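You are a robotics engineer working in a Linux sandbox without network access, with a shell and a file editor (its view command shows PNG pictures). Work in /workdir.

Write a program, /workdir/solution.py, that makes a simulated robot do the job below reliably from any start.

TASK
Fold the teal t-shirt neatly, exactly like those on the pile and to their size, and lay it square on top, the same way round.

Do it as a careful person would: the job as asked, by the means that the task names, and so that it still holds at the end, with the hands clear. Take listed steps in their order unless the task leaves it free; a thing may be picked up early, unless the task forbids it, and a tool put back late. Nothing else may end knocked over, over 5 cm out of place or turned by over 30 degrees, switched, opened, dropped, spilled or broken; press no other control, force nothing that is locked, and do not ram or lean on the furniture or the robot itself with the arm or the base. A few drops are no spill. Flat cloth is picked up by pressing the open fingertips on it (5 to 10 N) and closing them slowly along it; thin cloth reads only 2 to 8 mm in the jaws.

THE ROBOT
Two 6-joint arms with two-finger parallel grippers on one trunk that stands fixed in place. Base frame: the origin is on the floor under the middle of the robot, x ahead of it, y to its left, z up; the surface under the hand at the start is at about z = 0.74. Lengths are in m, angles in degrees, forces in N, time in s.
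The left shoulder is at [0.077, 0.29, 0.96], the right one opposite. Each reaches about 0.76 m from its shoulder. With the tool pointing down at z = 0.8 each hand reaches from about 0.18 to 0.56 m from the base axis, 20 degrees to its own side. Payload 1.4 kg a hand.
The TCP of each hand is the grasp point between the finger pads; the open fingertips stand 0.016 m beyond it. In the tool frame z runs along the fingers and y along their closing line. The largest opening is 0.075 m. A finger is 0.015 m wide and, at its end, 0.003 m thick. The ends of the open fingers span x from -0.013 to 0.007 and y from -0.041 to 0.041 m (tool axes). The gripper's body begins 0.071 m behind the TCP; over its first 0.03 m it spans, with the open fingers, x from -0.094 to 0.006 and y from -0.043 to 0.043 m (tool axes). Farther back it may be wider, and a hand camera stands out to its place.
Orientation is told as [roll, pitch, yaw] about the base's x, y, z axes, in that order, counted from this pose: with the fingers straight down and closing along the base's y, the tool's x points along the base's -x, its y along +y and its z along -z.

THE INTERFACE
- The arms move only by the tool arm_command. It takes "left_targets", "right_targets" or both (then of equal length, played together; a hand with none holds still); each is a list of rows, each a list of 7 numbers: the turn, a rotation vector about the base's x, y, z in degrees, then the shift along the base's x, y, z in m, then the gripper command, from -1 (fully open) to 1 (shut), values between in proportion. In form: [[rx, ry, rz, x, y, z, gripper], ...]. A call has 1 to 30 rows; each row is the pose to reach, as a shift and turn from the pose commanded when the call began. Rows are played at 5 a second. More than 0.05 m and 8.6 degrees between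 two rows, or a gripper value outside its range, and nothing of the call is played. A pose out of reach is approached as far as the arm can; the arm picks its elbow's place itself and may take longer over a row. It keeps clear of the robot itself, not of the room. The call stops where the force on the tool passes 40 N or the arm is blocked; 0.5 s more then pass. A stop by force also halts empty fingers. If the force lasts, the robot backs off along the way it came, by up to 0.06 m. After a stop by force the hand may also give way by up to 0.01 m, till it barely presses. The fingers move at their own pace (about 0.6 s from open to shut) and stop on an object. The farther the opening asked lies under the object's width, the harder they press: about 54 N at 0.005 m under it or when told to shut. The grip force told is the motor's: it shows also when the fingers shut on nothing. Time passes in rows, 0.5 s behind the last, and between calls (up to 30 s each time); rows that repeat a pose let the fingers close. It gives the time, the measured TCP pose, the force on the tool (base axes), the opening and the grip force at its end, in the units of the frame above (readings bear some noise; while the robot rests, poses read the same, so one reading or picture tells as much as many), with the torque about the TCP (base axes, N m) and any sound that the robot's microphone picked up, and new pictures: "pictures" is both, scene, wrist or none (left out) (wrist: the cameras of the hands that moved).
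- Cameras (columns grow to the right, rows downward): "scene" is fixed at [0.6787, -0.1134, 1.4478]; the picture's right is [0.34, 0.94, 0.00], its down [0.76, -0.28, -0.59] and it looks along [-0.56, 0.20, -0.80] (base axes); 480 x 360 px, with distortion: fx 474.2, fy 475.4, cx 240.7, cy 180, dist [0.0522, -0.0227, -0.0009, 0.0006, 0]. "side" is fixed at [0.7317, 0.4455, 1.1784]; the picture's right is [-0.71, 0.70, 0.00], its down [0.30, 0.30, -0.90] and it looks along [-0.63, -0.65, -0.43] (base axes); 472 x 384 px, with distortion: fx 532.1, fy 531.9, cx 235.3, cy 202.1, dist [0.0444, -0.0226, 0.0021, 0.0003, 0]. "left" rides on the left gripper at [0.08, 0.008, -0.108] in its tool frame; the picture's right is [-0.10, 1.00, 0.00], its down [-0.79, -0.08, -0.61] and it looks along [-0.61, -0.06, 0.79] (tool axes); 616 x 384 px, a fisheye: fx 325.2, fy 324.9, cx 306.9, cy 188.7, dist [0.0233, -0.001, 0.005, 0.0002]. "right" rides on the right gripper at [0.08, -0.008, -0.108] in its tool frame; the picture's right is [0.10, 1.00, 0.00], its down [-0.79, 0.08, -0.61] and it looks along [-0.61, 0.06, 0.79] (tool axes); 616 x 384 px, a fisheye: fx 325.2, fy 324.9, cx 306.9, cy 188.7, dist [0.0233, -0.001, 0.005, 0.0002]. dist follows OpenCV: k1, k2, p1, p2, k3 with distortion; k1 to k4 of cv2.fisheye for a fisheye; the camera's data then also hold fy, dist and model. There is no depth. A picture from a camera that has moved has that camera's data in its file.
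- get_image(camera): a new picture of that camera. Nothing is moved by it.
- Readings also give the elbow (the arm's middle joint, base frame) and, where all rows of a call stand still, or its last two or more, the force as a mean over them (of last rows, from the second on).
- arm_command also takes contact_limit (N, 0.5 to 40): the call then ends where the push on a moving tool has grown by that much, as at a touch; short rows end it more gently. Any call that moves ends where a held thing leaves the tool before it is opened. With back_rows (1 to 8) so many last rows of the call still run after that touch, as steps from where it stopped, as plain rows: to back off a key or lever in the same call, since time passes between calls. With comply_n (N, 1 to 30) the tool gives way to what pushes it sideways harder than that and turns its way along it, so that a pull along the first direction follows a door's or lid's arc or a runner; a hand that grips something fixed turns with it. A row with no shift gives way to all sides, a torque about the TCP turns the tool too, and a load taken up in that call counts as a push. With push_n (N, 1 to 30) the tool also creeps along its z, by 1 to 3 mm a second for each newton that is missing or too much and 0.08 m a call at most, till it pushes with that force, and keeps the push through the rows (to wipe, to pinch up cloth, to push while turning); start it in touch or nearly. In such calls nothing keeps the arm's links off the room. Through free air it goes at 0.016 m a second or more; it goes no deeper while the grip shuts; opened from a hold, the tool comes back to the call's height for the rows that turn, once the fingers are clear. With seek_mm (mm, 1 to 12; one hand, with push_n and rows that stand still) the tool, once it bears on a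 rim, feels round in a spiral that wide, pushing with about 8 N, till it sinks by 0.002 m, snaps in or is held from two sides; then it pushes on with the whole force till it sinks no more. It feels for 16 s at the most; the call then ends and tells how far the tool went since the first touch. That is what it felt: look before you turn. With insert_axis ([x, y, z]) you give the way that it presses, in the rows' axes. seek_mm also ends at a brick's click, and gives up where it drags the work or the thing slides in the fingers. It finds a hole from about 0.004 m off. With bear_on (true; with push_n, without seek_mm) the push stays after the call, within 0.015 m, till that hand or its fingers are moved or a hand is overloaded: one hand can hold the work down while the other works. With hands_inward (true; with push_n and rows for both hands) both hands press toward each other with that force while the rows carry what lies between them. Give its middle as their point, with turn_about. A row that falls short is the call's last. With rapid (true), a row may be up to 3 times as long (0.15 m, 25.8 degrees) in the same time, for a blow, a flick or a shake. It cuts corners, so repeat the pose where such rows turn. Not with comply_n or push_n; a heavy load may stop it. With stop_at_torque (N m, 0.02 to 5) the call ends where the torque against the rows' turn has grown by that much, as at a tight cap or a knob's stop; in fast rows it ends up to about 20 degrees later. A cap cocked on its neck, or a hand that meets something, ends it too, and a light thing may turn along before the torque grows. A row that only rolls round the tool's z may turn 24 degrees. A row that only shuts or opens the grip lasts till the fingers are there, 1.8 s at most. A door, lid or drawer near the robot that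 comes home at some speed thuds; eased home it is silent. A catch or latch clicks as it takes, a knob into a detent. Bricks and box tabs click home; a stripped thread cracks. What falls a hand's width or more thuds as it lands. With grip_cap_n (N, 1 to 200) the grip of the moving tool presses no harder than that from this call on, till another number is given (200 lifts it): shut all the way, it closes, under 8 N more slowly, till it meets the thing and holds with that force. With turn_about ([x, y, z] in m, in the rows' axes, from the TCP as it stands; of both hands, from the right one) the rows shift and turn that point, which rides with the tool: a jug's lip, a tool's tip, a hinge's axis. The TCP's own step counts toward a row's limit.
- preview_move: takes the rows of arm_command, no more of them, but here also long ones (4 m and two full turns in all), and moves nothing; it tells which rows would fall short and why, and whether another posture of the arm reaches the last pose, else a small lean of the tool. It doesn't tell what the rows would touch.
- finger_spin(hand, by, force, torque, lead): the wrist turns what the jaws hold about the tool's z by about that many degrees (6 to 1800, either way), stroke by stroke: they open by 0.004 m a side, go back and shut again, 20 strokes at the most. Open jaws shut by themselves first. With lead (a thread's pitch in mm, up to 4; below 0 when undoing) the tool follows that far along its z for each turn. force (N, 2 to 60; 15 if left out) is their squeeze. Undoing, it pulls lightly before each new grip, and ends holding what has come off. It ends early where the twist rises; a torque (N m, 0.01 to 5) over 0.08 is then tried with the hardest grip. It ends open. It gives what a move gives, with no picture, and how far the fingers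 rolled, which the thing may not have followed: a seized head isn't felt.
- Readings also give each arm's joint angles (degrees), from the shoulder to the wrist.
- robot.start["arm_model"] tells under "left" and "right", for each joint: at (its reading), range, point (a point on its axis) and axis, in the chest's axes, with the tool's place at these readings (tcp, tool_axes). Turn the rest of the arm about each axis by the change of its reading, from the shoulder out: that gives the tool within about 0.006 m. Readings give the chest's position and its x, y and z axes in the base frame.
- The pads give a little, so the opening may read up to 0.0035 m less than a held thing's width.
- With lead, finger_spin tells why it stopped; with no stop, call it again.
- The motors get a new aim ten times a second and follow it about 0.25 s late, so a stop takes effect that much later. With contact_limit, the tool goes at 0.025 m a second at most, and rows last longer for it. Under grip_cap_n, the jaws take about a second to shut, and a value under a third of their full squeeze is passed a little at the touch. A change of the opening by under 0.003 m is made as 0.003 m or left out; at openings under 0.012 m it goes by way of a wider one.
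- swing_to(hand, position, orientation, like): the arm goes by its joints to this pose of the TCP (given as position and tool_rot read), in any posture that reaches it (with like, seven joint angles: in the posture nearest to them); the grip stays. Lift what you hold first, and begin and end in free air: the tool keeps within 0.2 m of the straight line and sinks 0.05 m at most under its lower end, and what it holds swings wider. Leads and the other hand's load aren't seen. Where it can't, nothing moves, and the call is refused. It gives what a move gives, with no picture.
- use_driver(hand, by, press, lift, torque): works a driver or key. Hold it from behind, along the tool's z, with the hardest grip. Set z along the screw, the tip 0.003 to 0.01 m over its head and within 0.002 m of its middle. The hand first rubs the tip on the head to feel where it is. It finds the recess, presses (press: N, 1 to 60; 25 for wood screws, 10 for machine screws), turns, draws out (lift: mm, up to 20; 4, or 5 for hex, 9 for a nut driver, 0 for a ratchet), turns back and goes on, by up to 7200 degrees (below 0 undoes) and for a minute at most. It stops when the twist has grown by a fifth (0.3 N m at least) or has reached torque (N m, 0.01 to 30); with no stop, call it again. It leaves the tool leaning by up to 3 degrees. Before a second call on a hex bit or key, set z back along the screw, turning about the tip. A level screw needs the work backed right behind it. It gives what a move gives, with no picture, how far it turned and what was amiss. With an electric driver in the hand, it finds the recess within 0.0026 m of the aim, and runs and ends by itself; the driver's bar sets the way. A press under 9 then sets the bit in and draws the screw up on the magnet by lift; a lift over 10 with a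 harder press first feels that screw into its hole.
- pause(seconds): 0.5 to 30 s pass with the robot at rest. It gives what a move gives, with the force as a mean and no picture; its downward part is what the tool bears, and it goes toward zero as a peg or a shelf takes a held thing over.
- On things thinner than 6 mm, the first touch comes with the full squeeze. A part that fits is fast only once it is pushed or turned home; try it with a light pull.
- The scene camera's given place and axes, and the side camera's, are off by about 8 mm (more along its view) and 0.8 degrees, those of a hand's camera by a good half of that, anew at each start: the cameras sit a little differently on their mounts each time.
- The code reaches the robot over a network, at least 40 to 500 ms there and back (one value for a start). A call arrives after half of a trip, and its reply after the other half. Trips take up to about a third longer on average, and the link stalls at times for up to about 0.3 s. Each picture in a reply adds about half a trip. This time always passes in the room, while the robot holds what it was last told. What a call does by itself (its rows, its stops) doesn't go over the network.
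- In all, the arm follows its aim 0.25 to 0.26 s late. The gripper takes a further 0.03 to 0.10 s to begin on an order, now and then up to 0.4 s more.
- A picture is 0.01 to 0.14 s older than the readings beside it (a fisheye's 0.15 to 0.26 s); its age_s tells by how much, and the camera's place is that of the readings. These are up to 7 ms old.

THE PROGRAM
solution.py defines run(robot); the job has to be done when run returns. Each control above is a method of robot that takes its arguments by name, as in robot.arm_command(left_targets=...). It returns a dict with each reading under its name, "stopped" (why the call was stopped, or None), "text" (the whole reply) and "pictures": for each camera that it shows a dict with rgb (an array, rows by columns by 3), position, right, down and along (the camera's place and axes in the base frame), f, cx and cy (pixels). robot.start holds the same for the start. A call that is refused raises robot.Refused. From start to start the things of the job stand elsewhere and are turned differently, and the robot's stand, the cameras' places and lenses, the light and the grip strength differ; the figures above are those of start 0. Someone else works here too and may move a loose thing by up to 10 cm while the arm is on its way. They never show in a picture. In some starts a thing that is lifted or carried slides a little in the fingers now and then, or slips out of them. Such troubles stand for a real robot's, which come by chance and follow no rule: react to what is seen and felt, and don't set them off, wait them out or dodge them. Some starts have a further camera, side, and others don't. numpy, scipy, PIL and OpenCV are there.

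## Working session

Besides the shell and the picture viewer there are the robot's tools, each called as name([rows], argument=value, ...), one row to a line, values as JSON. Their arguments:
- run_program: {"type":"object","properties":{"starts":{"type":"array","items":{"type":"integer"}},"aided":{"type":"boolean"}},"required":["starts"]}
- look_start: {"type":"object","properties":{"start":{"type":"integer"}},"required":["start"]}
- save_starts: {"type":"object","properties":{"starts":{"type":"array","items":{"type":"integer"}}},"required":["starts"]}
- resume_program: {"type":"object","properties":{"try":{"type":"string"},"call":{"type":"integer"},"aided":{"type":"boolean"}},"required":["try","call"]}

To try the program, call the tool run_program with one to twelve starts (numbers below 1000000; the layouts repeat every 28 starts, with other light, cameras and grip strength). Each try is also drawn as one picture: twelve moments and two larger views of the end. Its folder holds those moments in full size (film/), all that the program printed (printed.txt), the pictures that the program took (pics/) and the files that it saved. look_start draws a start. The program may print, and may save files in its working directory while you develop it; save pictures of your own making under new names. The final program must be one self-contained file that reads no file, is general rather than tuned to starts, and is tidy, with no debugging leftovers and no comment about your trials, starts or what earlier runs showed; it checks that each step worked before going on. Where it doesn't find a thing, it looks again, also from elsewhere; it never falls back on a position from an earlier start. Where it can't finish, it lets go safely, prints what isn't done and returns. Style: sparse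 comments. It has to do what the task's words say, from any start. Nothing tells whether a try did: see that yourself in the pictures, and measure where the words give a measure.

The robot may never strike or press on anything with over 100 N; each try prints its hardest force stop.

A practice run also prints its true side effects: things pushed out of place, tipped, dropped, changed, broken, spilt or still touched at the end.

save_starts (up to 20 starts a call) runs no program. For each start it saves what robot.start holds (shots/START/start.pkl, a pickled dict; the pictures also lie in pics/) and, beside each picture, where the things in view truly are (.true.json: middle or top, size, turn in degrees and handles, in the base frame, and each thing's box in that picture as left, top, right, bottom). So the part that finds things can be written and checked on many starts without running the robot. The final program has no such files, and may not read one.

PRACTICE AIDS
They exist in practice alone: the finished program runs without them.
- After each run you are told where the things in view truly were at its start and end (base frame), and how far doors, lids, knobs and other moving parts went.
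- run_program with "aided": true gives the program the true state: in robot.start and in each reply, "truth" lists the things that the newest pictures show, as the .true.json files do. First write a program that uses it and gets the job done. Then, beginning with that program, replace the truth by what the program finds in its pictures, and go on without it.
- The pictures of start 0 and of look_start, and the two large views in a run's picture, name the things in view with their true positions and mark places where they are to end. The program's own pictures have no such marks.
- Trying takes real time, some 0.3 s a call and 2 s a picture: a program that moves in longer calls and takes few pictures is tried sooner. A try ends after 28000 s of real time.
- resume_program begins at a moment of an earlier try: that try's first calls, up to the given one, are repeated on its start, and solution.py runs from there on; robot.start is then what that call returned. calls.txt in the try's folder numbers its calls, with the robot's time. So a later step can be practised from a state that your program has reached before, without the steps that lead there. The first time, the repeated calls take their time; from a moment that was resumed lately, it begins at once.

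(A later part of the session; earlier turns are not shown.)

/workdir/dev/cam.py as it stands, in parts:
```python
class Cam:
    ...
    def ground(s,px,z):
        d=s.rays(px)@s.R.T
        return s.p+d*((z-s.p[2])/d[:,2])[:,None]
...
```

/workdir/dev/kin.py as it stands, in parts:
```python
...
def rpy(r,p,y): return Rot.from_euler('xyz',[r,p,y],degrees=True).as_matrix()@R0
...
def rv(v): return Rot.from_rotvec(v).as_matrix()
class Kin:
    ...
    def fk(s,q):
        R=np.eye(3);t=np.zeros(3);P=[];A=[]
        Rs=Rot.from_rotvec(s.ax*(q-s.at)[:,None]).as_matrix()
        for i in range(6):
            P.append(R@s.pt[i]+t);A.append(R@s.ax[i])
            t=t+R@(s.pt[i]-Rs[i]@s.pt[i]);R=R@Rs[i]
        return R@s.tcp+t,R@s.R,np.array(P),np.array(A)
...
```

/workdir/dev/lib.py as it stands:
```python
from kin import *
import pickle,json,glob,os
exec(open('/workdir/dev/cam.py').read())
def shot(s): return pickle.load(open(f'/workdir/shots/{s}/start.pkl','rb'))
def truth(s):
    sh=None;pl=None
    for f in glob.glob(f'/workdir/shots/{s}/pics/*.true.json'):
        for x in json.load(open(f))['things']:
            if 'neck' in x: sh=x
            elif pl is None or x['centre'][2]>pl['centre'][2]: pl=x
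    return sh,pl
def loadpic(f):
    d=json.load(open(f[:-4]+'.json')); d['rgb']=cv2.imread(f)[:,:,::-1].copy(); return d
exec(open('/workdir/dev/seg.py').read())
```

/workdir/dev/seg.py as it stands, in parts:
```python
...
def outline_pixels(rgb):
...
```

run_program(starts=[0,13,21], aided=true)

```text
start 0: the program ran to its end; ended at 116 s after 68 calls; force stops 0; side effects: none; picture: runs/006_start0/film.png
truly, at the start (base frame, m): teal t-shirt middle [0.448, 0.027, 0.742], its own corners (two of the hem, then the upper outer ends) [[0.228, -0.154, 0.742], [0.206, 0.178, 0.742], [0.545, 0.287, 0.743], [0.58, -0.217, 0.743]], the middle of its top edge [0.65, 0.041, 0.742], 100% lying open; folded teal t-shirt middle [0.368, -0.428, 0.792], turned -64.0 degrees; folded teal t-shirt middle [0.378, -0.43, 0.771], turned -63.0 degrees; folded teal t-shirt middle [0.37, -0.428, 0.75], turned -66.0 degrees
truly, at the end (base frame, m): teal t-shirt middle [0.448, 0.027, 0.742], its own corners (two of the hem, then the upper outer ends) [[0.228, -0.154, 0.742], [0.206, 0.178, 0.742], [0.545, 0.287, 0.743], [0.58, -0.217, 0.743]], the middle of its top edge [0.65, 0.041, 0.742], 100% lying open; folded teal t-shirt middle [0.368, -0.428, 0.792], turned -64.0 degrees; folded teal t-shirt middle [0.378, -0.43, 0.771], turned -63.0 degrees; folded teal t-shirt middle [0.37, -0.428, 0.75], turned -66.0 degrees

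    right p [ 0.4686 -0.0936  0.9901] err [-0.8 -1.3  1.9] [ 0.4 -0.4 -0.6] F [-2.5, -2.7, -1.5] w 0.075 0.1
t 87.7 wall 1.4 {} None
    right p [ 0.3299 -0.0176  0.8608] err [ 1.8 -1.4 -0.2] [-0.3  0.1  0.2] F [3.8, 2.8, -0.6] w 0.075 0.2
t 88.6 wall 1.4 {'pictures': 'wrist'} None
    right p [ 0.3298 -0.0177  0.8606] err [ 1.7 -1.5 -0.4] [-0.4  0.1  0.3] F [0.2, 0.4, 0.5] w 0.075 0.0
t 90.4 wall 0.9 {} None
    right p [ 0.3631 -0.0723  0.933 ] err [-1.2 -0.7 -2.9] [-0.5  0.3  0.3] F [2.6, 2.9, 1.4] w 0.075 0.1
t 91.3 wall 1.2 {'pictures': 'wrist'} None
    right p [ 0.3631 -0.0724  0.9329] err [-1.2 -0.8 -3. ] [-0.5  0.3  0.3] F [1.4, 1.2, 0.7] w 0.075 0.1
t 94.7 wall 1.4 {} None
    right p [ 0.4133 -0.1813  0.8883] err [ 0.2  1.3 -2.1] [ 0.1  0.8 -0.2] F [2.0, 0.7, 0.7] w 0.075 0.1
t 95.7 wall 1.7 {'pictures': 'wrist'} None
    right p [ 0.4132 -0.1814  0.8883] err [ 0.1  1.2 -2.1] [ 0.1  0.8 -0.2] F [2.6, 1.1, -0.1] w 0.075 0.1
t 98.7 wall 1.5 {} None
    right p [ 0.3321 -0.1749  0.9346] err [ 1.4  0.9 -3.3] [-0.5  0.1  0.2] F [1.0, 0.2, -0.8] w 0.075 0.1
t 99.6 wall 1.2 {'pictures': 'wrist'} None
    right p [ 0.3321 -0.1746  0.9356] err [ 1.4  1.2 -2.3] [-0.5 -0.   0.2] F [1.4, 0.0, -1.1] w 0.075 0.1
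t 102.6 wall 1.5 {} None
    right p [ 0.3946 -0.2403  0.9358] err [ 0.3  0.5 -1. ] [-0.4  0.5 -0.1] F [1.8, 1.2, 0.7] w 0.075 0.0
t 103.5 wall 1.4 {'pictures': 'wrist'} None
    right p [ 0.3946 -0.2404  0.9357] err [ 0.3  0.4 -1.1] [-0.4  0.5 -0.1] F [2.2, 0.6, 0.7] w 0.075 0.0
t 105.8 wall 1.1 {} None
    right p [ 0.4758 -0.0043  0.9363] err [-1.5 -4.3  2.4] [ 0.1  0.2 -0.4] F [-0.8, -0.8, 0.3] w 0.075 0.2
t 106.7 wall 1.2 {'pictures': 'wrist'} None
    right p [ 0.4756 -0.0038  0.9364] err [-1.7 -3.8  2.5] [-0.   0.1 -0.3] F [-3.2, -2.4, -0.3] w 0.075 0.1
t 108.5 wall 0.8 {} None
    right p [ 0.5167 -0.1438  0.9805] err [-2.5  0.5  2.2] [ 0.  -0.4  0.3] F [-4.6, -2.9, -2.1] w 0.075 0.1
t 109.4 wall 1.3 {'pictures': 'wrist'} None
    right p [ 0.5172 -0.1447  0.9807] err [-2.  -0.4  2.4] [ 0.1 -0.4  0.2] F [-4.0, -1.6, -1.5] w 0.075 0.1
t 111.6 wall 0.9 {} None
    right p [ 0.4208 -0.0352  0.9093] err [ 2.  -1.5  3.6] [-0.  -0.8  0.1] F [0.5, 0.2, 0.4] w 0.075 0.1
t 112.5 wall 1.1 {'pictures': 'wrist'} None
    right p [ 0.4208 -0.0352  0.9092] err [ 2.  -1.5  3.5] [-0.  -0.8  0.2] F [-0.2, -1.4, 0.5] w 0.075 0.1
t 115.5 wall 1.4 {} None
    right p [ 0.2792 -0.4193  0.9976] err [-0.8  0.7 -2.4] [-0.1 -0.1 -0. ] F [-2.5, 1.4, -1.9] w 0.075 0.0

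start 13: the program ran to its end; ended at 112 s after 68 calls; force stops 0; side effects: none; picture: runs/006_start13/film.png
truly, at the start (base frame, m): teal t-shirt middle [0.474, 0.005, 0.742], its own corners (two of the hem, then the upper outer ends) [[0.231, -0.144, 0.742], [0.255, 0.188, 0.742], [0.607, 0.249, 0.743], [0.57, -0.255, 0.743]], the middle of its top edge [0.676, -0.009, 0.742], 100% lying open; folded teal t-shirt middle [0.479, -0.452, 0.792], turned -64.0 degrees; folded teal t-shirt middle [0.489, -0.453, 0.771], turned -63.0 degrees; folded teal t-shirt middle [0.481, -0.451, 0.75], turned -65.0 degrees
truly, at the end (base frame, m): teal t-shirt middle [0.474, 0.005, 0.742], its own corners (two of the hem, then the upper outer ends) [[0.231, -0.144, 0.742], [0.255, 0.188, 0.742], [0.607, 0.249, 0.743], [0.57, -0.255, 0.743]], the middle of its top edge [0.676, -0.009, 0.742], 100% lying open; folded teal t-shirt middle [0.479, -0.452, 0.792], turned -64.0 degrees; folded teal t-shirt middle [0.489, -0.453, 0.771], turned -63.0 degrees; folded teal t-shirt middle [0.481, -0.451, 0.75], turned -65.0 degrees
0.0942  0.9905] err [-0.4 -1.9  2.3] [ 0.4 -0.6 -0.5] F [-3.0, -2.3, -0.9] w 0.0751 0.1
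t 84.9 wall 1.8 {} None
    right p [ 0.3288 -0.0174  0.8587] err [ 0.7 -1.2 -2.3] [-0.5  0.3 -0.2] F [-0.6, -0.3, -0.4] w 0.0751 0.0
t 85.8 wall 1.5 {'pictures': 'wrist'} None
    right p [ 0.3285 -0.0171  0.8588] err [ 0.4 -0.9 -2.2] [-0.5  0.2 -0.1] F [1.3, 0.8, 0.0] w 0.0751 0.0
t 87.5 wall 1.1 {} None
    right p [ 0.3645 -0.0717  0.9328] err [ 0.2 -0.1 -3.1] [-0.4  0.2  0.5] F [3.7, 3.2, 1.1] w 0.0751 0.1
t 88.4 wall 1.4 {'pictures': 'wrist'} None
    right p [ 0.3646 -0.0717  0.9328] err [ 0.3 -0.1 -3.1] [-0.4  0.2  0.5] F [1.4, 1.1, 0.1] w 0.0751 0.1
t 91.8 wall 1.8 {} None
    right p [ 0.4129 -0.1822  0.889 ] err [-0.2  0.4 -1.4] [-0.1  0.4  0.1] F [3.0, 2.6, 0.3] w 0.0751 0.1
t 92.7 wall 1.6 {'pictures': 'wrist'} None
    right p [ 0.4129 -0.1824  0.8889] err [-0.2  0.2 -1.5] [-0.1  0.4  0.1] F [1.6, 0.7, 1.3] w 0.0751 0.0
t 95.6 wall 1.3 {} None
    right p [ 0.3322 -0.1755  0.9359] err [ 1.5  0.3 -2. ] [-0.5 -0.   0.4] F [0.8, 0.9, -0.8] w 0.0751 0.1
t 96.5 wall 1.1 {'pictures': 'wrist'} None
    right p [ 0.3323 -0.1756  0.9359] err [ 1.6  0.2 -2. ] [-0.5 -0.   0.4] F [1.0, 1.5, -0.6] w 0.0751 0.0
t 99.5 wall 1.2 {} None
    right p [ 0.3947 -0.2403  0.9362] err [ 0.4  0.5 -0.6] [-0.1  0.3  0.1] F [2.4, 1.3, 0.9] w 0.0751 0.1
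t 100.3 wall 1.5 {'pictures': 'wrist'} None
    right p [ 0.3946 -0.2404  0.9361] err [ 0.3  0.4 -0.7] [-0.1  0.3  0.1] F [1.6, 1.6, 0.2] w 0.0751 0.1
t 102.5 wall 1.0 {} None
    right p [ 0.4761 -0.0035  0.9357] err [-1.2 -3.5  1.8] [ 0.1 -0.1 -0.7] F [-3.9, -3.5, -0.3] w 0.0751 0.0
t 103.4 wall 1.1 {'pictures': 'wrist'} None
    right p [ 0.4766 -0.003   0.9352] err [-0.7 -3.   1.3] [ 0.1 -0.1 -0.7] F [-1.8, -2.0, -1.0] w 0.0751 0.0
t 105.2 wall 0.7 {} None
    right p [ 0.5187 -0.1438  0.9803] err [-0.5  0.5  2. ] [-0.1 -0.6  0.3] F [-5.6, -2.8, -3.1] w 0.0751 0.0
t 106.0 wall 1.2 {'pictures': 'wrist'} None
    right p [ 0.5188 -0.144   0.9805] err [-0.4  0.3  2.2] [-0.2 -0.6  0.3] F [-4.2, -2.0, -1.4] w 0.0751 0.1
t 108.4 wall 1.0 {} None
    right p [ 0.4204 -0.0355  0.9093] err [ 1.6 -1.8  3.6] [-0.1 -0.6  0.3] F [-6.0, -5.5, -2.0] w 0.0751 0.1
t 109.3 wall 1.1 {'pictures': 'wrist'} None
    right p [ 0.4204 -0.0356  0.9094] err [ 1.6 -1.9  3.7] [-0.1 -0.6  0.3] F [-3.6, -2.1, -0.6] w 0.0751 0.0
t 112.2 wall 1.4 {} None
    right p [ 0.2799 -0.4192  1.0012] err [-0.1  0.8  1.2] [-0.1 -0.1  0.1] F [-0.2, 0.6, -0.3] w 0.0751 0.0

start 21: the program ran to its end; ended at 114 s after 68 calls; force stops 0; side effects: none; picture: runs/006_start21/film.png
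truly, at the start (base frame, m): teal t-shirt middle [0.516, 0.046, 0.742], its own corners (two of the hem, then the upper outer ends) [[0.282, -0.117, 0.742], [0.287, 0.215, 0.742], [0.635, 0.296, 0.743], [0.627, -0.208, 0.743]], the middle of its top edge [0.719, 0.043, 0.742], 100% lying open; folded teal t-shirt middle [0.482, -0.425, 0.792], turned -104.0 degrees; folded teal t-shirt middle [0.491, -0.435, 0.771], turned -103.0 degrees; folded teal t-shirt middle [0.486, -0.427, 0.75], turned -105.0 degrees
truly, at the end (base frame, m): teal t-shirt middle [0.516, 0.046, 0.742], its own corners (two of the hem, then the upper outer ends) [[0.282, -0.117, 0.742], [0.287, 0.215, 0.742], [0.635, 0.296, 0.743], [0.627, -0.208, 0.743]], the middle of its top edge [0.719, 0.043, 0.742], 100% lying open; folded teal t-shirt middle [0.482, -0.425, 0.792], turned -104.0 degrees; folded teal t-shirt middle [0.491, -0.435, 0.771], turned -103.0 degrees; folded teal t-shirt middle [0.486, -0.427, 0.75], turned -105.0 degrees
.4679 -0.0929  0.9906] err [-1.5 -0.6  2.4] [ 0.2 -0.3 -0.4] F [-3.2, -2.3, -3.0] w 0.0751 0.1
t 86.1 wall 1.5 {} None
    right p [ 0.3308 -0.0169  0.8611] err [ 2.7 -0.7  0.1] [-0.1 -0.   0.1] F [3.0, 2.1, 0.4] w 0.0751 0.0
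t 87.0 wall 1.3 {'pictures': 'wrist'} None
    right p [ 0.3307 -0.017   0.8609] err [ 2.6 -0.8 -0.1] [-0.1 -0.   0.1] F [2.0, 1.3, 1.4] w 0.0751 0.1
t 88.8 wall 0.8 {} None
    right p [ 0.3639 -0.0721  0.9343] err [-0.4 -0.5 -1.6] [-0.4  0.2  0.6] F [3.4, 1.9, 1.5] w 0.0751 0.1
t 89.7 wall 1.2 {'pictures': 'wrist'} None
    right p [ 0.3638 -0.0721  0.9342] err [-0.5 -0.5 -1.7] [-0.4  0.2  0.6] F [2.4, 2.0, 0.2] w 0.0751 0.0
t 93.1 wall 1.7 {} None
    right p [ 0.4109 -0.1807  0.8889] err [-2.2  1.9 -1.5] [-0.2  0.7 -0.2] F [3.2, 2.8, 0.3] w 0.0751 0.0
t 94.0 wall 1.3 {'pictures': 'wrist'} None
    right p [ 0.4108 -0.1807  0.8887] err [-2.3  1.9 -1.7] [-0.2  0.7 -0.2] F [2.4, 1.7, 0.2] w 0.0751 0.0
t 97.0 wall 1.5 {} None
    right p [ 0.3302 -0.1758  0.9341] err [-0.5 -0.  -3.8] [-0.5  0.3  0.4] F [1.1, -0.1, -1.5] w 0.0751 0.1
t 97.9 wall 1.2 {'pictures': 'wrist'} None
    right p [ 0.3302 -0.1759  0.9341] err [-0.5 -0.1 -3.8] [-0.5  0.3  0.4] F [0.8, 0.0, -0.5] w 0.0751 0.1
t 100.9 wall 1.2 {} None
    right p [ 0.3944 -0.2396  0.9353] err [ 0.1  1.2 -1.5] [-0.3  0.2 -0.2] F [2.7, 1.7, 1.7] w 0.0751 0.0
t 101.8 wall 1.3 {'pictures': 'wrist'} None
    right p [ 0.3943 -0.2397  0.9353] err [ 0.   1.1 -1.5] [-0.3  0.2 -0.2] F [2.6, 1.2, 0.4] w 0.0751 0.1
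t 104.0 wall 1.1 {} None
    right p [ 0.478  -0.0035  0.9332] err [ 0.7 -3.5 -0.7] [-0.   0.1 -0.4] F [-4.4, -3.4, -0.6] w 0.0751 0.0
t 104.9 wall 1.1 {'pictures': 'wrist'} None
    right p [ 0.478  -0.0036  0.9334] err [ 0.7 -3.6 -0.5] [ 0.   0.  -0.5] F [-3.1, -2.4, -0.9] w 0.0751 0.0
t 106.7 wall 0.7 {} None
    right p [ 0.5195 -0.1447  0.9819] err [ 0.3 -0.4  3.6] [-0.1 -0.3  0.2] F [-5.1, -2.1, -2.5] w 0.0751 0.0
t 107.5 wall 1.3 {'pictures': 'wrist'} None
    right p [ 0.5194 -0.145   0.9815] err [ 0.2 -0.7  3.2] [-0.2 -0.2  0.3] F [-2.7, -0.8, -1.6] w 0.0751 0.1
t 109.7 wall 0.9 {} None
    right p [ 0.4196 -0.0377  0.9086] err [ 0.8 -4.   2.9] [ 0.  -0.5  0. ] F [-1.1, -0.6, 0.6] w 0.0751 0.1
t 110.6 wall 1.1 {'pictures': 'wrist'} None
    right p [ 0.4197 -0.0378  0.9085] err [ 0.9 -4.1  2.8] [-0.  -0.4  0. ] F [-2.8, -2.8, -0.7] w 0.0751 0.0
t 113.6 wall 1.3 {} None
    right p [ 0.2804 -0.418   1.0002] err [0.4 2.  0.2] [-0.  -0.4 -0.3] F [0.7, 1.1, 0.4] w 0.0751 0.0
```

```bash
cd /workdir/dev; ls -l --time-style=full-iso ../runs/006_start*/film.png; cat >> lib.py <<'E'
from scipy.optimize import least_squares
HALF=np.array([[0,.1665],[.2602,.165],[.2453,.2045],[.332,.2585],[.342,.253],[.397,.153],[.429,.074],[.443,.052],[.431,.033],[.427,0]])
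def poly(h): return np.vstack([h,h[-2::-1]*[1,-1]])
def sdist(P,poly):
    a=poly;b=np.roll(poly,-1,0);d=b-a
    t=np.clip(((P[:,None]-a)*d).sum(2)/(d*d).sum(1),0,1)
    e=P[:,None]-(a+t[...,None]*d);D=np.linalg.norm(e,axis=2);k=D.argmin(1);i=np.arange(len(P))
    return D[i,k]*np.sign(d[k,0]*e[i,k,1]-d[k,1]*e[i,k,0])
PL=poly(HALF)
E
cat > t3.py <<'E'
from lib import *
np.set_printoptions(suppress=True,linewidth=200)
out={}
for s in (0,13,21):
    log=pickle.load(open(f'../runs/006_start{s}/log.pkl','rb'));st=log[0]
    sh,pl=truth(s);c=np.array(sh['own_corners'])[:,:2];o=(c[0]+c[1])/2
    ax=np.array(sh['neck'][:2])-o;ax/=np.linalg.norm(ax);M=np.array([ax,[-ax[1],ax[0]]])
    for h in ('left','right'):
        K=Kin(st['arm_model'][h],np.array(st['chest position']));L=[]
        for r in log:
            if h not in (r.get('pictures') or {}): continue
            cam=Cam(r['pictures'][h]);px,_=outline_pixels(cam.rgb);G=cam.ground(px,0.742)[:,:2]
            k=(np.abs(sdist((G-o)@M.T,PL))<0.06)&(np.linalg.norm(G-pl['centre'][:2],axis=1)>0.17)
            px=px[k][::3]
            if len(px)<60: continue
            rays=cam.rays(px)@cam.R.T;tcp=np.array(r[h+'_position']);Rt=rpy(*r[h+'_tool_rot'])
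            def f(x):
                d=rays@rv(x[:3]).T;p=tcp+x[3:]+rv(x[:3])@(cam.p-tcp)
                G=p+d*((0.742-p[2])/d[:,2])[:,None]
                return np.r_[sdist((G[:,:2]-o)@M.T,PL)/np.linalg.norm(G-p,axis=1)/0.002,x*np.r_[[1/.05]*3,[1/.015]*3]]
            x=least_squares(f,np.zeros(6),loss='soft_l1',x_scale=.01).x
            sol=least_squares(f,x,loss='cauchy',x_scale=.01);x=sol.x
            sd=np.sqrt(np.diag(np.linalg.inv(sol.jac.T@sol.jac)))
            q=np.radians(r[h+'_joint angles'])[[0,1,3,4,5,6]];pp,RR,P,A=K.fk(q)
            L.append(dict(x=x,H=sol.jac.T@sol.jac,q=q,tcp=tcp,Rt=Rt,P=P,A=A))
            if s==0: print(h,len(px),np.degrees(q).round(0),'rot',np.degrees(x[:3]).round(1),'tool',np.degrees(Rt.T@x[:3]).round(1),'tcp',(x[3:]*1e3).round(0),'sd',np.degrees(sd[:3]).max().round(1),(sd[3:].max()*1e3).round(1),'fk',((pp-tcp)*1e3).round(1))
        out[s,h]=L
pickle.dump(out,open('pnp.pkl','wb'))
E
python3 t3.py
```

```text
-rw-r--r-- 1 agent agent 1312154 1970-01-01 00:00:00.000000000 +0000 ../runs/006_start0/film.png
-rw-r--r-- 1 agent agent 1385386 1970-01-01 00:00:00.000000000 +0000 ../runs/006_start13/film.png
-rw-r--r-- 1 agent agent 1314266 1970-01-01 00:00:00.000000000 +0000 ../runs/006_start21/film.png
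left 217 [30. 14. 89. 76. 90. 30.] rot [-2.   0.9 -0.2] tool [2.  0.9 0.2] tcp [-5.  2.  1.] sd 0.1 0.5 fk [-0.  -0.   0.2]
left 310 [ 29.  33.  93.  52.  90. -50.] rot [-2.3  0.5 -0.8] tool [ 1.  -2.2  0.7] tcp [-1.  3. -3.] sd 0.1 0.3 fk [ 0.4 -0.   0.5]
left 218 [ 48.  21. 102.  39.  88.  61.] rot [-0.9  1.2 -0.8] tool [0.6 1.5 0.3] tcp [-7.  6. -1.] sd 0.1 0.3 fk [-0.3  0.1 -0.2]
left 235 [26. 41. 74. 68. 90. -5.] rot [-2.2  0.6  0.2] tool [ 2.2 -0.6 -0.1] tcp [-3.  3. -2.] sd 0.1 0.3 fk [0.2 0.2 0.1]
left 193 [ 30.  -9. 112.  52.  93. -34.] rot [-1.2  0.4 -0.8] tool [ 1.1 -1.   0.2] tcp [-4.  1. -2.] sd 0.1 1.0 fk [0.3 0.2 0.1]
left 300 [ 27. -13. 153.   2.  94. -32.] rot [-0.9  0.  -1.7] tool [ 1.2 -1.3  0.8] tcp [-5.  3. -0.] sd 0.0 0.2 fk [0.4 0.2 0.1]
left 146 [ 27.  14. 114.  19.  93. -36.] rot [-0.5  0.2 -0.8] tool [ 0.6 -0.6  0.4] tcp [-6. -1. -1.] sd 0.3 2.1 fk [-0.1 -0.1  0.3]
left 208 [ 30.  -1. 101.  73.  90.  15.] rot [-1.8  0.7 -0.5] tool [2.  0.2 0.3] tcp [-6.  2. -0.] sd 0.1 0.4 fk [0.1 0.1 0.3]
left 218 [ 42.  25. 103.  27.  89.  20.] rot [-0.6  0.9 -1. ] tool [1.2 0.7 0.4] tcp [-6.  8. -2.] sd 0.1 0.5 fk [0.3 0.2 0. ]
left 211 [44. 22. 94. 44. 89. 25.] rot [-0.8  1.1 -1. ] tool [1.4 0.9 0.5] tcp [-5.  7. -2.] sd 0.1 0.5 fk [ 0.1 -0.2  0.4]
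left 205 [ 40.   8. 102.  56.  90. -18.] rot [-1.1  0.9 -0.7] tool [ 1.4 -0.5  0.3] tcp [-5.  1. -3.] sd 0.1 0.9 fk [ 0.3  0.4 -0. ]
left 137 [ 33.  17.  90.  37.  94. -71.] rot [-0.9 -0.5 -1.1] tool [-0.6 -1.3  0.5] tcp [-9.  4. -4.] sd 0.2 1.8 fk [0.6 0.3 0.3]
left 208 [ 17.  -1. 123.  34.  91.  -5.] rot [-1.5  0.3 -1.3] tool [ 1.9 -0.3  0.6] tcp [-6.  2. -0.] sd 0.1 0.3 fk [0.2 0.5 0.1]
left 212 [ 25. -13. 136.  20.  96. -82.] rot [-1.4  0.2 -1.9] tool [-0.2 -2.3  0.6] tcp [-1.  1. -2.] sd 0.1 0.5 fk [0.1 0.2 0.1]
left 239 [ 24. -12. 132.  27.  93. -28.] rot [-1.2  0.3 -1.5] tool [ 1.5 -1.   0.6] tcp [-5.  2. -1.] sd 0.1 0.3 fk [ 0.3  0.4 -0.2]
left 220 [ 42.   9. 109.  42.  88.  92.] rot [-1.1  0.8 -1. ] tool [0.1 1.6 0.5] tcp [-8.  2.  0.] sd 0.1 0.4 fk [ 0.1  0.1 -0. ]
left 207 [ 26.  -2. 130.  40.  89.  13.] rot [-1.8  0.5 -1. ] tool [2.  0.1 0.6] tcp [-7.  3.  1.] sd 0.1 0.5 fk [0.3 0.6 0.3]
right 242 [34. 20. 87. 72. 90. 34.] rot [-0.9  1.7  1.3] tool [ 0.9  1.7 -1.2] tcp [11. -2. -7.] sd 0.1 0.6 fk [-0.2  0.5  0.3]
right 200 [ 50.  24. 111.  18.  87.  91.] rot [-2.4  0.9  1.2] tool [ 2.5 -0.2 -1.3] tcp [ 11. -10. -10.] sd 0.1 0.2 fk [ 0.  -0.1 -0.2]
right 141 [40. 52. 60. 46. 88. 80.] rot [-2.7  1.5  0.4] tool [ 3.  -0.4 -0.7] tcp [ 7. -5. -9.] sd 0.3 1.4 fk [ 0.1 -0.2 -0.3]
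right 203 [42. 18. 92. 50. 88. 60.] rot [-1.9  1.2  1. ] tool [ 2.   1.  -1.1] tcp [10. -6. -8.] sd 0.1 0.6 fk [0.5 0.2 0.2]
right 141 [ 31.   8. 115.  19.  93. -30.] rot [-1.1  1.3  1.4] tool [-1.4  1.1 -1.4] tcp [ 0.  3. -9.] sd 0.3 2.8 fk [-0.1  0.2 -0.2]
right 164 [ 39.  28.  84.  42.  92. -63.] rot [-1.3  1.5  1.1] tool [-1.9  0.5 -1.1] tcp [ -1.   5. -14.] sd 0.1 0.9 fk [-0.2  0.3  0.2]
right 181 [ 54.   2. 118.  23.  88.  14.] rot [-2.2  0.6  1.2] tool [ 0.5  2.1 -1.3] tcp [ 8. -1. -6.] sd 0.1 1.0 fk [-0.6  0.4 -0.5]
right 280 [ 18.  17.  94.  51.  92. -60.] rot [-0.1  1.1  1.2] tool [-1.2  0.  -1.2] tcp [ -4.   8. -12.] sd 0.1 0.7 fk [0.2 0.1 0.1]
right 204 [ 33.  30.  66.  71.  91. -90.] rot [0.1 2.1 1.4] tool [-1.7 -1.5 -1.2] tcp [ -3.  -2. -16.] sd 0.1 0.7 fk [-0.2  0.  -0.1]
right 256 [46. 30. 93. 47. 90.  3.] rot [-1.5  1.3  1.1] tool [ 0.   2.  -1.1] tcp [ 8. -2. -6.] sd 0.1 0.2 fk [0.1 0.2 0.1]
right 219 [ 33.  13. 101.  44.  89.  28.] rot [-1.6  1.3  1.1] tool [ 1.1  1.7 -1.2] tcp [ 6. -0. -6.] sd 0.1 0.5 fk [ 0.2 -0.1 -0.1]
right 246 [ 26.  10. 119.  31.  93. -80.] rot [-0.2  1.7  1.8] tool [-1.7 -0.9 -1.5] tcp [ -3.   5. -14.] sd 0.1 0.4 fk [0.2 0.1 0.3]
right 214 [ 24.   4. 110.  53.  90.   4.] rot [-0.7  1.6  1.4] tool [-0.3  1.7 -1.3] tcp [ 7.  3. -7.] sd 0.1 0.4 fk [ 0.1 -0.1  0.1]
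right 217 [ 19.  -1. 119.  42.  93. -82.] rot [0.  1.8 1.6] tool [-1.7 -0.9 -1.4] tcp [ -2.   7. -15.] sd 0.1 0.5 fk [-0.  -0.1  0.3]
right 170 [ 41.  26.  91.  29.  93. -83.] rot [-0.9  2.8  2.3] tool [-2.9 -1.9 -1.4] tcp [  7.  -1. -18.] sd 0.2 1.4 fk [ 0.6 -0.1  0.3]
right 229 [ 24.  27.  75.  53.  92. -68.] rot [-0.5  1.1  1.2] tool [-1.3 -0.1 -1.2] tcp [ -6.   6. -15.] sd 0.1 1.0 fk [ 0.1 -0.1  0.1]
right 205 [37. 42. 62. 66. 91. -6.] rot [-1.5  1.3  1. ] tool [ 0.   2.  -1.1] tcp [ 6.  5. -8.] sd 0.1 1.0 fk [ 0.1 -0.  -0.2]
```

```bash
cd /workdir/dev; cat > t4.py <<'E'
from lib import *
np.set_printoptions(suppress=True,linewidth=200,precision=1)
out=pickle.load(open('pnp.pkl','rb'))
def sk(v): return np.array([[0,-v[2],v[1]],[v[2],0,-v[0]],[-v[1],v[0],0]])
def design(o,mode):
    J=np.vstack([o['A'].T,np.cross(o['A'],o['tcp']-o['P']).T])
    cols=[J];pri=[[.04]*6]
    M=np.zeros((6,6));M[:3,:3]=o['Rt'];M[3:,3:]=o['Rt'];cols.append(M);pri.append([.01]*3+[.004]*3)
    if 'g' in mode:
        P=o['P'];com=[(P[1]+P[2])/2,(P[2]+P[3])/2,P[4],P[5]*.6+o['tcp']*.4];ms=[1.2,.9,.4,1.0];own=[1,2,3,5]
        tau=np.array([sum(m*np.cross(c-P[i],[0,0,-9.8])@o['A'][i] for c,m,k in zip(com,ms,own) if k>=i) for i in range(6)])
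        cols.append(J*tau);pri.append([.005]*3+[.02]*3)
    if 's' in mode:
        cols.append(J*(o['q']-np.radians([30,15,100,45,90,0])));pri.append([.02]*6)
    if 'b' in mode:
        B=np.zeros((6,6));B[:3,:3]=np.eye(3);B[3:,:3]=-sk(o['tcp']-o['P'][0]);B[3:,3:]=np.eye(3);cols.append(B);pri.append([.005]*3+[.004]*3)
    return np.hstack(cols),np.concatenate(pri)
for mode in ['','g','s','b','gsb']:
    print('mode',mode)
    for k,L in out.items():
        A=0;b=0
        for o in L:
            D,pri=design(o,mode);W=np.linalg.inv(np.linalg.inv(o['H'])+np.diag([.002**2]*3+[.001**2]*3))
            A=A+D.T@W@D;b=b+D.T@W@o['x']
        th=np.linalg.solve(A+np.diag(1/pri**2),b)
        res=np.array([o['x']-design(o,mode)[0]@th for o in L])
        print(k,'rot',np.degrees(np.median(np.abs(res[:,:3]),0)*1.48).round(2).tolist(),'pos',np.median(np.abs(res[:,3:]),0)*1480,'dq',np.degrees(th[:6]),'m',np.degrees(th[6:9]),th[9:12]*1e3,th[12:18]*57.3)
E
python3 t4.py
```

```text
mode 
(0, 'left') rot [0.29, 0.17, 0.3] pos [1.2 1.1 1.5] dq [-0.8 -0.2  1.5 -1.2 -2.3 -1.1] m [-0.3 -0.2  0. ] [ 2.4  2.3 -4.4] []
(0, 'right') rot [0.24, 0.23, 0.3] pos [3.5 3.  2.3] dq [-0.9  1.6 -0.5  1.  -0.9 -1.9] m [ 0.5 -0.5 -0.2] [-8.9  3.4  1.8] []
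(13, 'left') rot [0.22, 0.15, 0.22] pos [1.  1.2 0.6] dq [-0.5  0.7  0.1  0.5 -0.2 -0. ] m [-0.4 -0.5 -0.1] [-0.3  3.7  0.9] []
(13, 'right') rot [0.21, 0.27, 0.23] pos [3.4 5.1 4.1] dq [-2.3  3.1 -2.8  4.7 -3.  -5.6] m [ 0.6 -0.8 -0.3] [-2.6 -2.9 -0.7] []
(21, 'left') rot [0.31, 0.17, 0.25] pos [2.5 2.7 3.7] dq [-0.2 -1.2  2.6 -3.5 -2.3  0.2] m [ 0.1 -0.4 -0. ] [ 0.   2.3 -3.7] []
(21, 'right') rot [0.14, 0.3, 0.12] pos [2.  3.4 3. ] dq [-0.9  1.7 -1.2  1.7 -0.5 -1.7] m [-0.1 -0.2 -0.1] [ 0.9 -3.   1.4] []
mode g
(0, 'left') rot [0.22, 0.13, 0.23] pos [1.1 0.9 1.1] dq [-0.8 -1.4  0.4 -1.3 -2.3 -1.1] m [-0.3  0.2  0. ] [ 3.2  2.3 -2.1] [ 0.   0.1  0.2  0.2  2.3 -0.9]
(0, 'right') rot [0.18, 0.13, 0.25] pos [3.1 3.  2. ] dq [-0.9  1.7 -1.7  0.9 -0.9 -1.9] m [ 0.5 -0.2 -0.1] [-8.   3.3  2.4] [ 0.  -0.   0.2  0.1  2.   1.3]
(13, 'left') rot [0.2, 0.09, 0.24] pos [1.  1.4 0.8] dq [-0.5  0.2 -1.3  0.4 -0.3 -0. ] m [-0.5 -0.1 -0.1] [0.8 3.8 1.9] [ 0.   0.   0.3  0.1  2.4 -0.6]
(13, 'right') rot [0.23, 0.39, 0.27] pos [3.  5.2 3.7] dq [-2.3  4.  -4.4  4.4 -3.1 -5.6] m [ 0.7 -0.5 -0.4] [-1.1 -3.1 -0.1] [ 0.  -0.1  0.3  0.6  2.1  1.3]
(21, 'left') rot [0.17, 0.24, 0.22] pos [1.2 2.4 2.3] dq [-0.2 -2.7  2.3 -3.3 -2.3  0.2] m [ 0.1 -0.2 -0. ] [-0.2  2.1 -1.1] [ 0.   0.2  0.1  0.1  1.  -1.1]
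(21, 'right') rot [0.22, 0.12, 0.15] pos [1.5 3.2 2.3] dq [-0.9  1.7 -2.4  1.6 -0.5 -1.7] m [-0.1  0.1 -0.1] [ 1.7 -3.1  2.8] [ 0.  -0.   0.2  0.3  1.9  1.3]
mode s
(0, 'left') rot [0.25, 0.14, 0.2] pos [1.1 0.8 1.4] dq [-0.8 -0.5  1.7 -1.2 -2.3 -1.1] m [-0.3 -0.1  0. ] [ 2.6  2.1 -3.6] [-0.3 -0.1 -0.6 -0.5 -1.2  0.1]
(0, 'right') rot [0.17, 0.2, 0.26] pos [2.7 2.4 2.2] dq [-0.8  1.9 -0.5  0.8 -0.9 -1.9] m [ 0.5 -0.4 -0.1] [-7.9  3.4  0.9] [-1.  -0.9 -0.6 -0.5 -1.9 -0.2]
(13, 'left') rot [0.17, 0.12, 0.2] pos [1.2 0.7 0.7] dq [-0.5  0.6  0.3  0.3 -0.3 -0.1] m [-0.5 -0.4 -0.1] [0.3 3.6 0.5] [-0.4 -0.5 -0.6 -0.4 -1.9 -0. ]
(13, 'right') rot [0.31, 0.42, 0.26] pos [1.9 4.3 2.6] dq [-2.1  3.9 -3.   4.2 -3.1 -5.6] m [ 0.7 -0.8 -0.4] [-0.7 -3.  -3.9] [-1.7 -2.3 -1.3 -1.  -0.6 -0.2]
(21, 'left') rot [0.27, 0.22, 0.22] pos [1.6 2.3 2.5] dq [-0.2 -1.5  2.9 -3.4 -2.3  0.2] m [ 0.1 -0.4 -0. ] [-0.6  2.  -2.5] [ 0.1  0.5 -0.5 -0.2 -0.   0.1]
(21, 'right') rot [0.14, 0.16, 0.09] pos [1.  1.7 2.5] dq [-0.8  1.9 -1.4  1.7 -0.5 -1.7] m [-0.1 -0.1 -0. ] [ 2.1 -3.1  1.3] [-1.3 -1.  -0.8 -0.7 -1.4 -0.2]
mode b
(0, 'left') rot [0.21, 0.15, 0.26] pos [0.8 1.2 1.1] dq [-0.9  0.9  0.3 -0.6 -2.7 -1.1] m [-0.2 -0.1  0. ] [ 1.5  2.  -4.1] [ 0.  -0.8  0.  -0.2  0.1 -0.2]
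(0, 'right') rot [0.19, 0.21, 0.25] pos [1.5 2.3 2.2] dq [-0.2  0.6  0.8  1.2 -0.7 -1.3] m [ 0.5 -0.5 -0.1] [-7.7  4.  -0.8] [ 0.2 -0.3 -0.   0.6  0.  -0.3]
(13, 'left') rot [0.19, 0.13, 0.21] pos [1.1 1.1 1. ] dq [-0.3  1.   0.1  0.7 -0.6  0.2] m [-0.4 -0.4 -0.1] [ 0.1  3.5 -0.5] [ 0.  -0.8  0.   0.2  0.  -0.2]
(13, 'right') rot [0.26, 0.34, 0.21] pos [2.5 2.1 2.5] dq [-0.3  0.1  0.5  4.7 -2.2 -4. ] m [ 0.5 -0.9 -0.2] [-0.2 -1.4 -5.8] [ 0.2 -0.  -0.   1.3 -0.1 -0.5]
(21, 'left') rot [0.23, 0.09, 0.17] pos [1.  1.5 0.6] dq [-0.6  0.9 -0.1 -2.5 -2.8 -0.1] m [ 0.1 -0.3 -0. ] [-2.5  1.6 -0.6] [ 0.1 -0.6  0.  -0.6  0.3 -0.1]
(21, 'right') rot [0.1, 0.23, 0.17] pos [1.  2.2 1.9] dq [-0.2  0.4  0.6  1.6 -0.3 -1.1] m [-0.2 -0.2 -0. ] [ 2.3 -2.4 -1.7] [ 0.2 -0.4 -0.   0.7  0.1 -0.3]
mode gsb
(0, 'left') rot [0.11, 0.08, 0.13] pos [0.9 1.1 1.1] dq [-0.9 -0.1 -0.5 -1.1 -2.7 -1.2] m [-0.3  0.3  0. ] [ 2.6  2.2 -1.7] [0.  0.1 0.2 0.1 2.  0.8]
(0, 'right') rot [0.19, 0.13, 0.24] pos [1.8 1.8 2.1] dq [-0.2 -0.2  0.6  1.2 -0.6 -1.3] m [ 0.4 -0.2 -0.1] [-6.9  4.1  1.8] [ 0.   0.   0.1 -0.2  1.3  0.7]
(13, 'left') rot [0.14, 0.11, 0.21] pos [1.1 0.6 0.8] dq [-0.4  0.7 -0.5  0.4 -0.6  0.1] m [-0.4 -0.1 -0.1] [1.1 3.7 0.2] [ 0.   0.   0.1  0.1  1.6 -0.6]
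(13, 'right') rot [0.29, 0.23, 0.19] pos [2.5 2.  1.8] dq [-0.2  0.4  0.7  3.7 -2.3 -4. ] m [ 0.5 -0.6 -0.2] [ 0.7 -1.3 -2.2] [ 0.  -0.1  0.   0.5  1.3  0.8]
(21, 'left') rot [0.1, 0.11, 0.13] pos [1.  1.2 0.4] dq [-0.6 -0.6 -0.2 -2.9 -2.6 -0.1] m [ 0.1 -0.1 -0. ] [-1.7  1.8  0.7] [ 0.   0.2  0.1  0.1  1.2 -0.1]
(21, 'right') rot [0.13, 0.14, 0.1] pos [1.2 1.1 2.2] dq [-0.1 -0.7  0.7  1.5 -0.3 -1.1] m [-0.2 -0.  -0. ] [ 3.  -2.3  1.1] [ 0.   0.1  0.  -0.1  0.9  0.9]
```

```bash
cd /workdir/dev; python3 - <<'E'
s=open('t4.py').read()
s=s.replace("    if 's' in mode:","""    if 'k' in mode:
        P=o['P'];com=[(P[1]+P[2])/2,(P[2]+P[3])/2,P[4],P[5]*.6+o['tcp']*.4];ms=[1.2,.9,.4,1.0];own=[1,2,3,5]
        tau=np.array([sum(m*np.cross(c-P[i],[0,0,-9.8])@o['A'][i] for c,m,k in zip(com,ms,own) if k>=i) for i in range(6)])
        cols.append(J*np.tanh(tau/.05));pri.append([.005]*6)
    if 't' in mode:
        B=np.zeros((6,3));B[3:]=np.eye(3);cols.append(B);pri.append([.025]*3)
    if 's' in mode:""")
s=s.replace("['','g','s','b','gsb']","['t','gt','kt','gkt','gts']").replace("th[12:18]*57.3","(th[12:]*57.3).round(2).tolist()")
open('t4.py','w').write(s)
E
python3 t4.py
```

```text
mode t
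(0, 'left') rot [0.26, 0.16, 0.32] pos [0.8 1.2 1.1] dq [-1.   0.4  0.  -0.4 -2.4 -1.3] m [-0.3 -0.2  0.1] [ 1.4  2.3 -4.8] [-0.27, 0.07, -0.21]
(0, 'right') rot [0.2, 0.18, 0.26] pos [1.4 2.2 1.9] dq [-0.2  0.1  0.7  1.5 -0.7 -1.3] m [ 0.5 -0.5 -0.1] [-7.6  3.9 -1.8] [0.59, 0.06, -0.4]
(13, 'left') rot [0.24, 0.15, 0.22] pos [1.3 1.2 0.7] dq [-0.4  0.5 -0.1  0.9 -0.2  0. ] m [-0.4 -0.5 -0.1] [ 0.1  3.9 -1.3] [0.08, -0.03, -0.21]
(13, 'right') rot [0.27, 0.28, 0.21] pos [2.4 2.3 2.6] dq [-0.2 -0.3  0.3  5.2 -2.3 -3.8] m [ 0.5 -0.9 -0.2] [ 0.1 -1.4 -7.3] [1.45, -0.1, -0.72]
(21, 'left') rot [0.25, 0.09, 0.18] pos [1.1 1.3 0.8] dq [-0.7  0.6 -0.4 -2.3 -2.5 -0.2] m [ 0.  -0.4 -0. ] [-2.7  1.9 -1. ] [-0.71, 0.25, -0.12]
(21, 'right') rot [0.16, 0.2, 0.18] pos [0.9 1.9 1.6] dq [-0.2 -0.1  0.5  1.8 -0.2 -1.1] m [-0.2 -0.3 -0. ] [ 2.4 -2.5 -3. ] [0.68, 0.11, -0.39]
mode gt
(0, 'left') rot [0.16, 0.11, 0.21] pos [0.9 1.3 0.8] dq [-1.1 -0.7 -0.6 -1.3 -2.4 -1.4] m [-0.3  0.3  0.1] [ 2.7  2.5 -0.8] [0.0, 0.08, 0.31, 0.2, 2.69, -0.68, -0.23, 0.02, 0.08]
(0, 'right') rot [0.21, 0.18, 0.24] pos [1.8 1.6 1.6] dq [-0.2 -1.2  1.   1.2 -0.7 -1.3] m [ 0.4 -0.2 -0.1] [-6.7  4.1  1.5] [0.0, 0.08, 0.09, 0.2, 1.94, 1.01, 0.69, 0.09, -0.28]
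(13, 'left') rot [0.22, 0.09, 0.24] pos [1.2 1.2 0.8] dq [-0.4 -0.2 -0.7  0.2 -0.3 -0. ] m [-0.4 -0.1 -0.1] [1.1 4.  1.7] [0.0, 0.05, 0.26, 0.13, 2.28, -0.59, 0.1, -0.06, 0.01]
(13, 'right') rot [0.27, 0.16, 0.24] pos [2.4 2.5 2.6] dq [-0.1 -1.9  0.5  4.9 -2.3 -3.8] m [ 0.4 -0.7 -0.2] [ 0.7 -1.3 -3.7] [0.0, 0.1, 0.15, 0.12, 1.45, 1.35, 1.58, -0.06, -0.59]
(21, 'left') rot [0.18, 0.15, 0.18] pos [0.8 0.8 0.6] dq [-0.7 -0.5 -0.8 -2.8 -2.5 -0.3] m [ 0.1 -0.1  0. ] [-1.8  2.   1.2] [0.0, 0.08, 0.27, -0.01, 1.64, -0.6, -0.62, 0.18, 0.05]
(21, 'right') rot [0.12, 0.15, 0.16] pos [1.1 1.3 1.9] dq [-0.2 -1.5  0.7  1.6 -0.2 -1.1] m [-0.2  0.  -0. ] [ 3.1 -2.4  0.2] [0.0, 0.09, 0.09, 0.18, 1.57, 1.26, 0.78, 0.16, -0.3]
mode kt
(0, 'left') rot [0.28, 0.19, 0.31] pos [0.8 1.  1.1] dq [-1.   0.4 -0.  -0.6 -2.4 -1.3] m [-0.3 -0.   0.1] [ 1.9  2.3 -4.4] [0.0, 0.01, -0.0, 0.12, 0.16, -0.06, -0.3, 0.08, -0.2]
(0, 'right') rot [0.18, 0.15, 0.23] pos [1.4 2.  2.1] dq [-0.3  0.2  0.6  1.2 -0.7 -1.4] m [ 0.5 -0.4 -0.1] [-7.2  3.9 -1.7] [0.0, 0.0, 0.01, 0.22, 0.16, 0.1, 0.56, 0.06, -0.39]
(13, 'left') rot [0.28, 0.11, 0.22] pos [0.9 1.2 0.7] dq [-0.4  0.5 -0.1  0.7 -0.2 -0. ] m [-0.4 -0.3 -0.1] [ 0.5  3.8 -0.9] [0.0, 0.01, -0.0, 0.13, 0.15, -0.06, 0.06, -0.03, -0.2]
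(13, 'right') rot [0.25, 0.22, 0.27] pos [2.2 2.3 2.5] dq [-0.2 -0.3  0.3  4.9 -2.4 -3.9] m [ 0.5 -0.8 -0.2] [ 0.3 -1.3 -6.9] [0.0, -0.0, 0.0, 0.26, 0.08, 0.13, 1.43, -0.1, -0.7]
(21, 'left') rot [0.3, 0.1, 0.19] pos [0.9 1.  0.9] dq [-0.7  0.6 -0.4 -2.4 -2.5 -0.2] m [ 0.  -0.3 -0. ] [-2.2  1.9 -1.1] [0.0, 0.01, -0.01, 0.03, 0.13, -0.06, -0.73, 0.25, -0.12]
(21, 'right') rot [0.13, 0.18, 0.15] pos [0.9 2.  1.8] dq [-0.3 -0.1  0.5  1.6 -0.3 -1.2] m [-0.2 -0.2 -0. ] [ 2.6 -2.5 -2.6] [0.0, -0.0, 0.01, 0.24, 0.1, 0.13, 0.65, 0.11, -0.37]
mode gkt
(0, 'left') rot [0.16, 0.12, 0.23] pos [1.  1.  0.8] dq [-1.1 -0.7 -0.6 -1.3 -2.4 -1.4] m [-0.3  0.3  0.1] [ 2.7  2.5 -0.8] [0.0, 0.08, 0.32, 0.1, 2.49, -0.28, 0.0, -0.01, -0.01, 0.13, 0.04, -0.04, -0.23, 0.01, 0.07]
(0, 'right') rot [0.2, 0.17, 0.21] pos [1.7 1.7 1.7] dq [-0.2 -1.2  0.9  1.1 -0.7 -1.3] m [ 0.4 -0.2 -0.1] [-6.7  4.1  1.5] [0.0, 0.08, 0.09, 0.18, 2.03, 0.36, 0.0, -0.02, 0.01, 0.08, -0.02, 0.06, 0.69, 0.09, -0.28]
(13, 'left') rot [0.2, 0.1, 0.23] pos [1.3 1.  0.8] dq [-0.5 -0.3 -0.7  0.2 -0.3 -0.1] m [-0.4 -0.1 -0.1] [1.2 4.  1.7] [0.0, 0.06, 0.27, 0.01, 2.02, 0.1, 0.0, -0.0, -0.01, 0.16, 0.05, -0.07, 0.1, -0.08, 0.01]
(13, 'right') rot [0.27, 0.17, 0.25] pos [2.1 2.7 2.5] dq [-0.1 -1.8  0.4  4.8 -2.3 -3.8] m [ 0.4 -0.7 -0.2] [ 0.6 -1.3 -3.9] [0.0, 0.09, 0.17, -0.0, 1.62, 0.57, 0.0, -0.03, 0.01, 0.21, -0.06, 0.08, 1.58, -0.06, -0.59]
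(21, 'left') rot [0.18, 0.18, 0.17] pos [0.9 0.8 0.5] dq [-0.8 -0.6 -0.9 -2.9 -2.5 -0.3] m [ 0.1 -0.1  0. ] [-1.7  2.   1.2] [0.0, 0.09, 0.28, -0.1, 1.07, 0.06, 0.0, -0.01, -0.01, 0.11, 0.11, -0.07, -0.62, 0.17, 0.05]
(21, 'right') rot [0.12, 0.16, 0.15] pos [1.  1.3 2. ] dq [-0.2 -1.5  0.7  1.6 -0.2 -1.1] m [-0.2  0.  -0. ] [ 3.  -2.4  0.2] [0.0, 0.08, 0.1, 0.15, 1.69, -0.02, 0.0, -0.02, 0.01, 0.08, -0.03, 0.12, 0.78, 0.16, -0.3]
mode gts
(0, 'left') rot [0.16, 0.1, 0.17] pos [0.9 1.3 0.8] dq [-1.1 -0.9 -0.5 -1.  -2.4 -1.4] m [-0.4  0.3  0.1] [ 2.8  2.5 -2.1] [0.0, 0.13, 0.21, 0.11, 2.29, 0.45, -0.28, 0.04, -0.04, -0.39, -0.71, -0.23, -0.21, -0.62, 0.06]
(0, 'right') rot [0.2, 0.18, 0.21] pos [1.8 1.7 2. ] dq [-0.2 -0.6  0.7  1.3 -0.7 -1.3] m [ 0.4 -0.3 -0.1] [-6.7  4.1  1.1] [0.0, 0.04, 0.09, -0.19, 1.4, 0.72, 0.64, 0.07, -0.27, -0.4, -0.39, -0.61, -0.71, -0.65, -0.06]
(13, 'left') rot [0.2, 0.1, 0.22] pos [1.2 0.8 0.6] dq [-0.5 -0.2 -0.3  0.4 -0.3 -0.1] m [-0.5 -0.1 -0.1] [ 1.3  4.  -0.4] [0.0, 0.07, 0.12, 0.14, 1.86, -1.24, 0.07, -0.07, -0.13, -0.27, -0.57, -0.39, -0.21, -0.79, -0.09]
(13, 'right') rot [0.27, 0.19, 0.21] pos [2.4 1.9 2. ] dq [-0.1 -0.1  1.   4.  -2.3 -3.8] m [ 0.5 -0.6 -0.2] [ 0.9 -1.1 -3.4] [0.0, -0.05, 0.02, 0.4, 1.16, 0.8, 1.42, -0.14, -0.35, -0.76, -0.13, -0.77, -0.16, -0.38, -0.11]
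(21, 'left') rot [0.19, 0.12, 0.14] pos [0.9 0.7 0.5] dq [-0.7 -1.1 -0.5 -2.8 -2.5 -0.3] m [ 0.1 -0.1 -0. ] [-1.8  2.   0.6] [0.0, 0.19, 0.15, 0.03, 1.36, -0.43, -0.66, 0.2, 0.01, -0.34, -0.83, 0.01, 0.07, -0.58, -0.02]
(21, 'right') rot [0.12, 0.16, 0.1] pos [1.2 1.  2.3] dq [-0.1 -1.2  0.9  1.7 -0.2 -1.1] m [-0.2 -0.  -0. ] [ 3.2 -2.3  0. ] [0.0, 0.11, -0.0, -0.14, 1.05, 0.92, 0.69, 0.11, -0.23, -0.71, -1.03, -0.75, -0.74, -0.28, -0.09]
```

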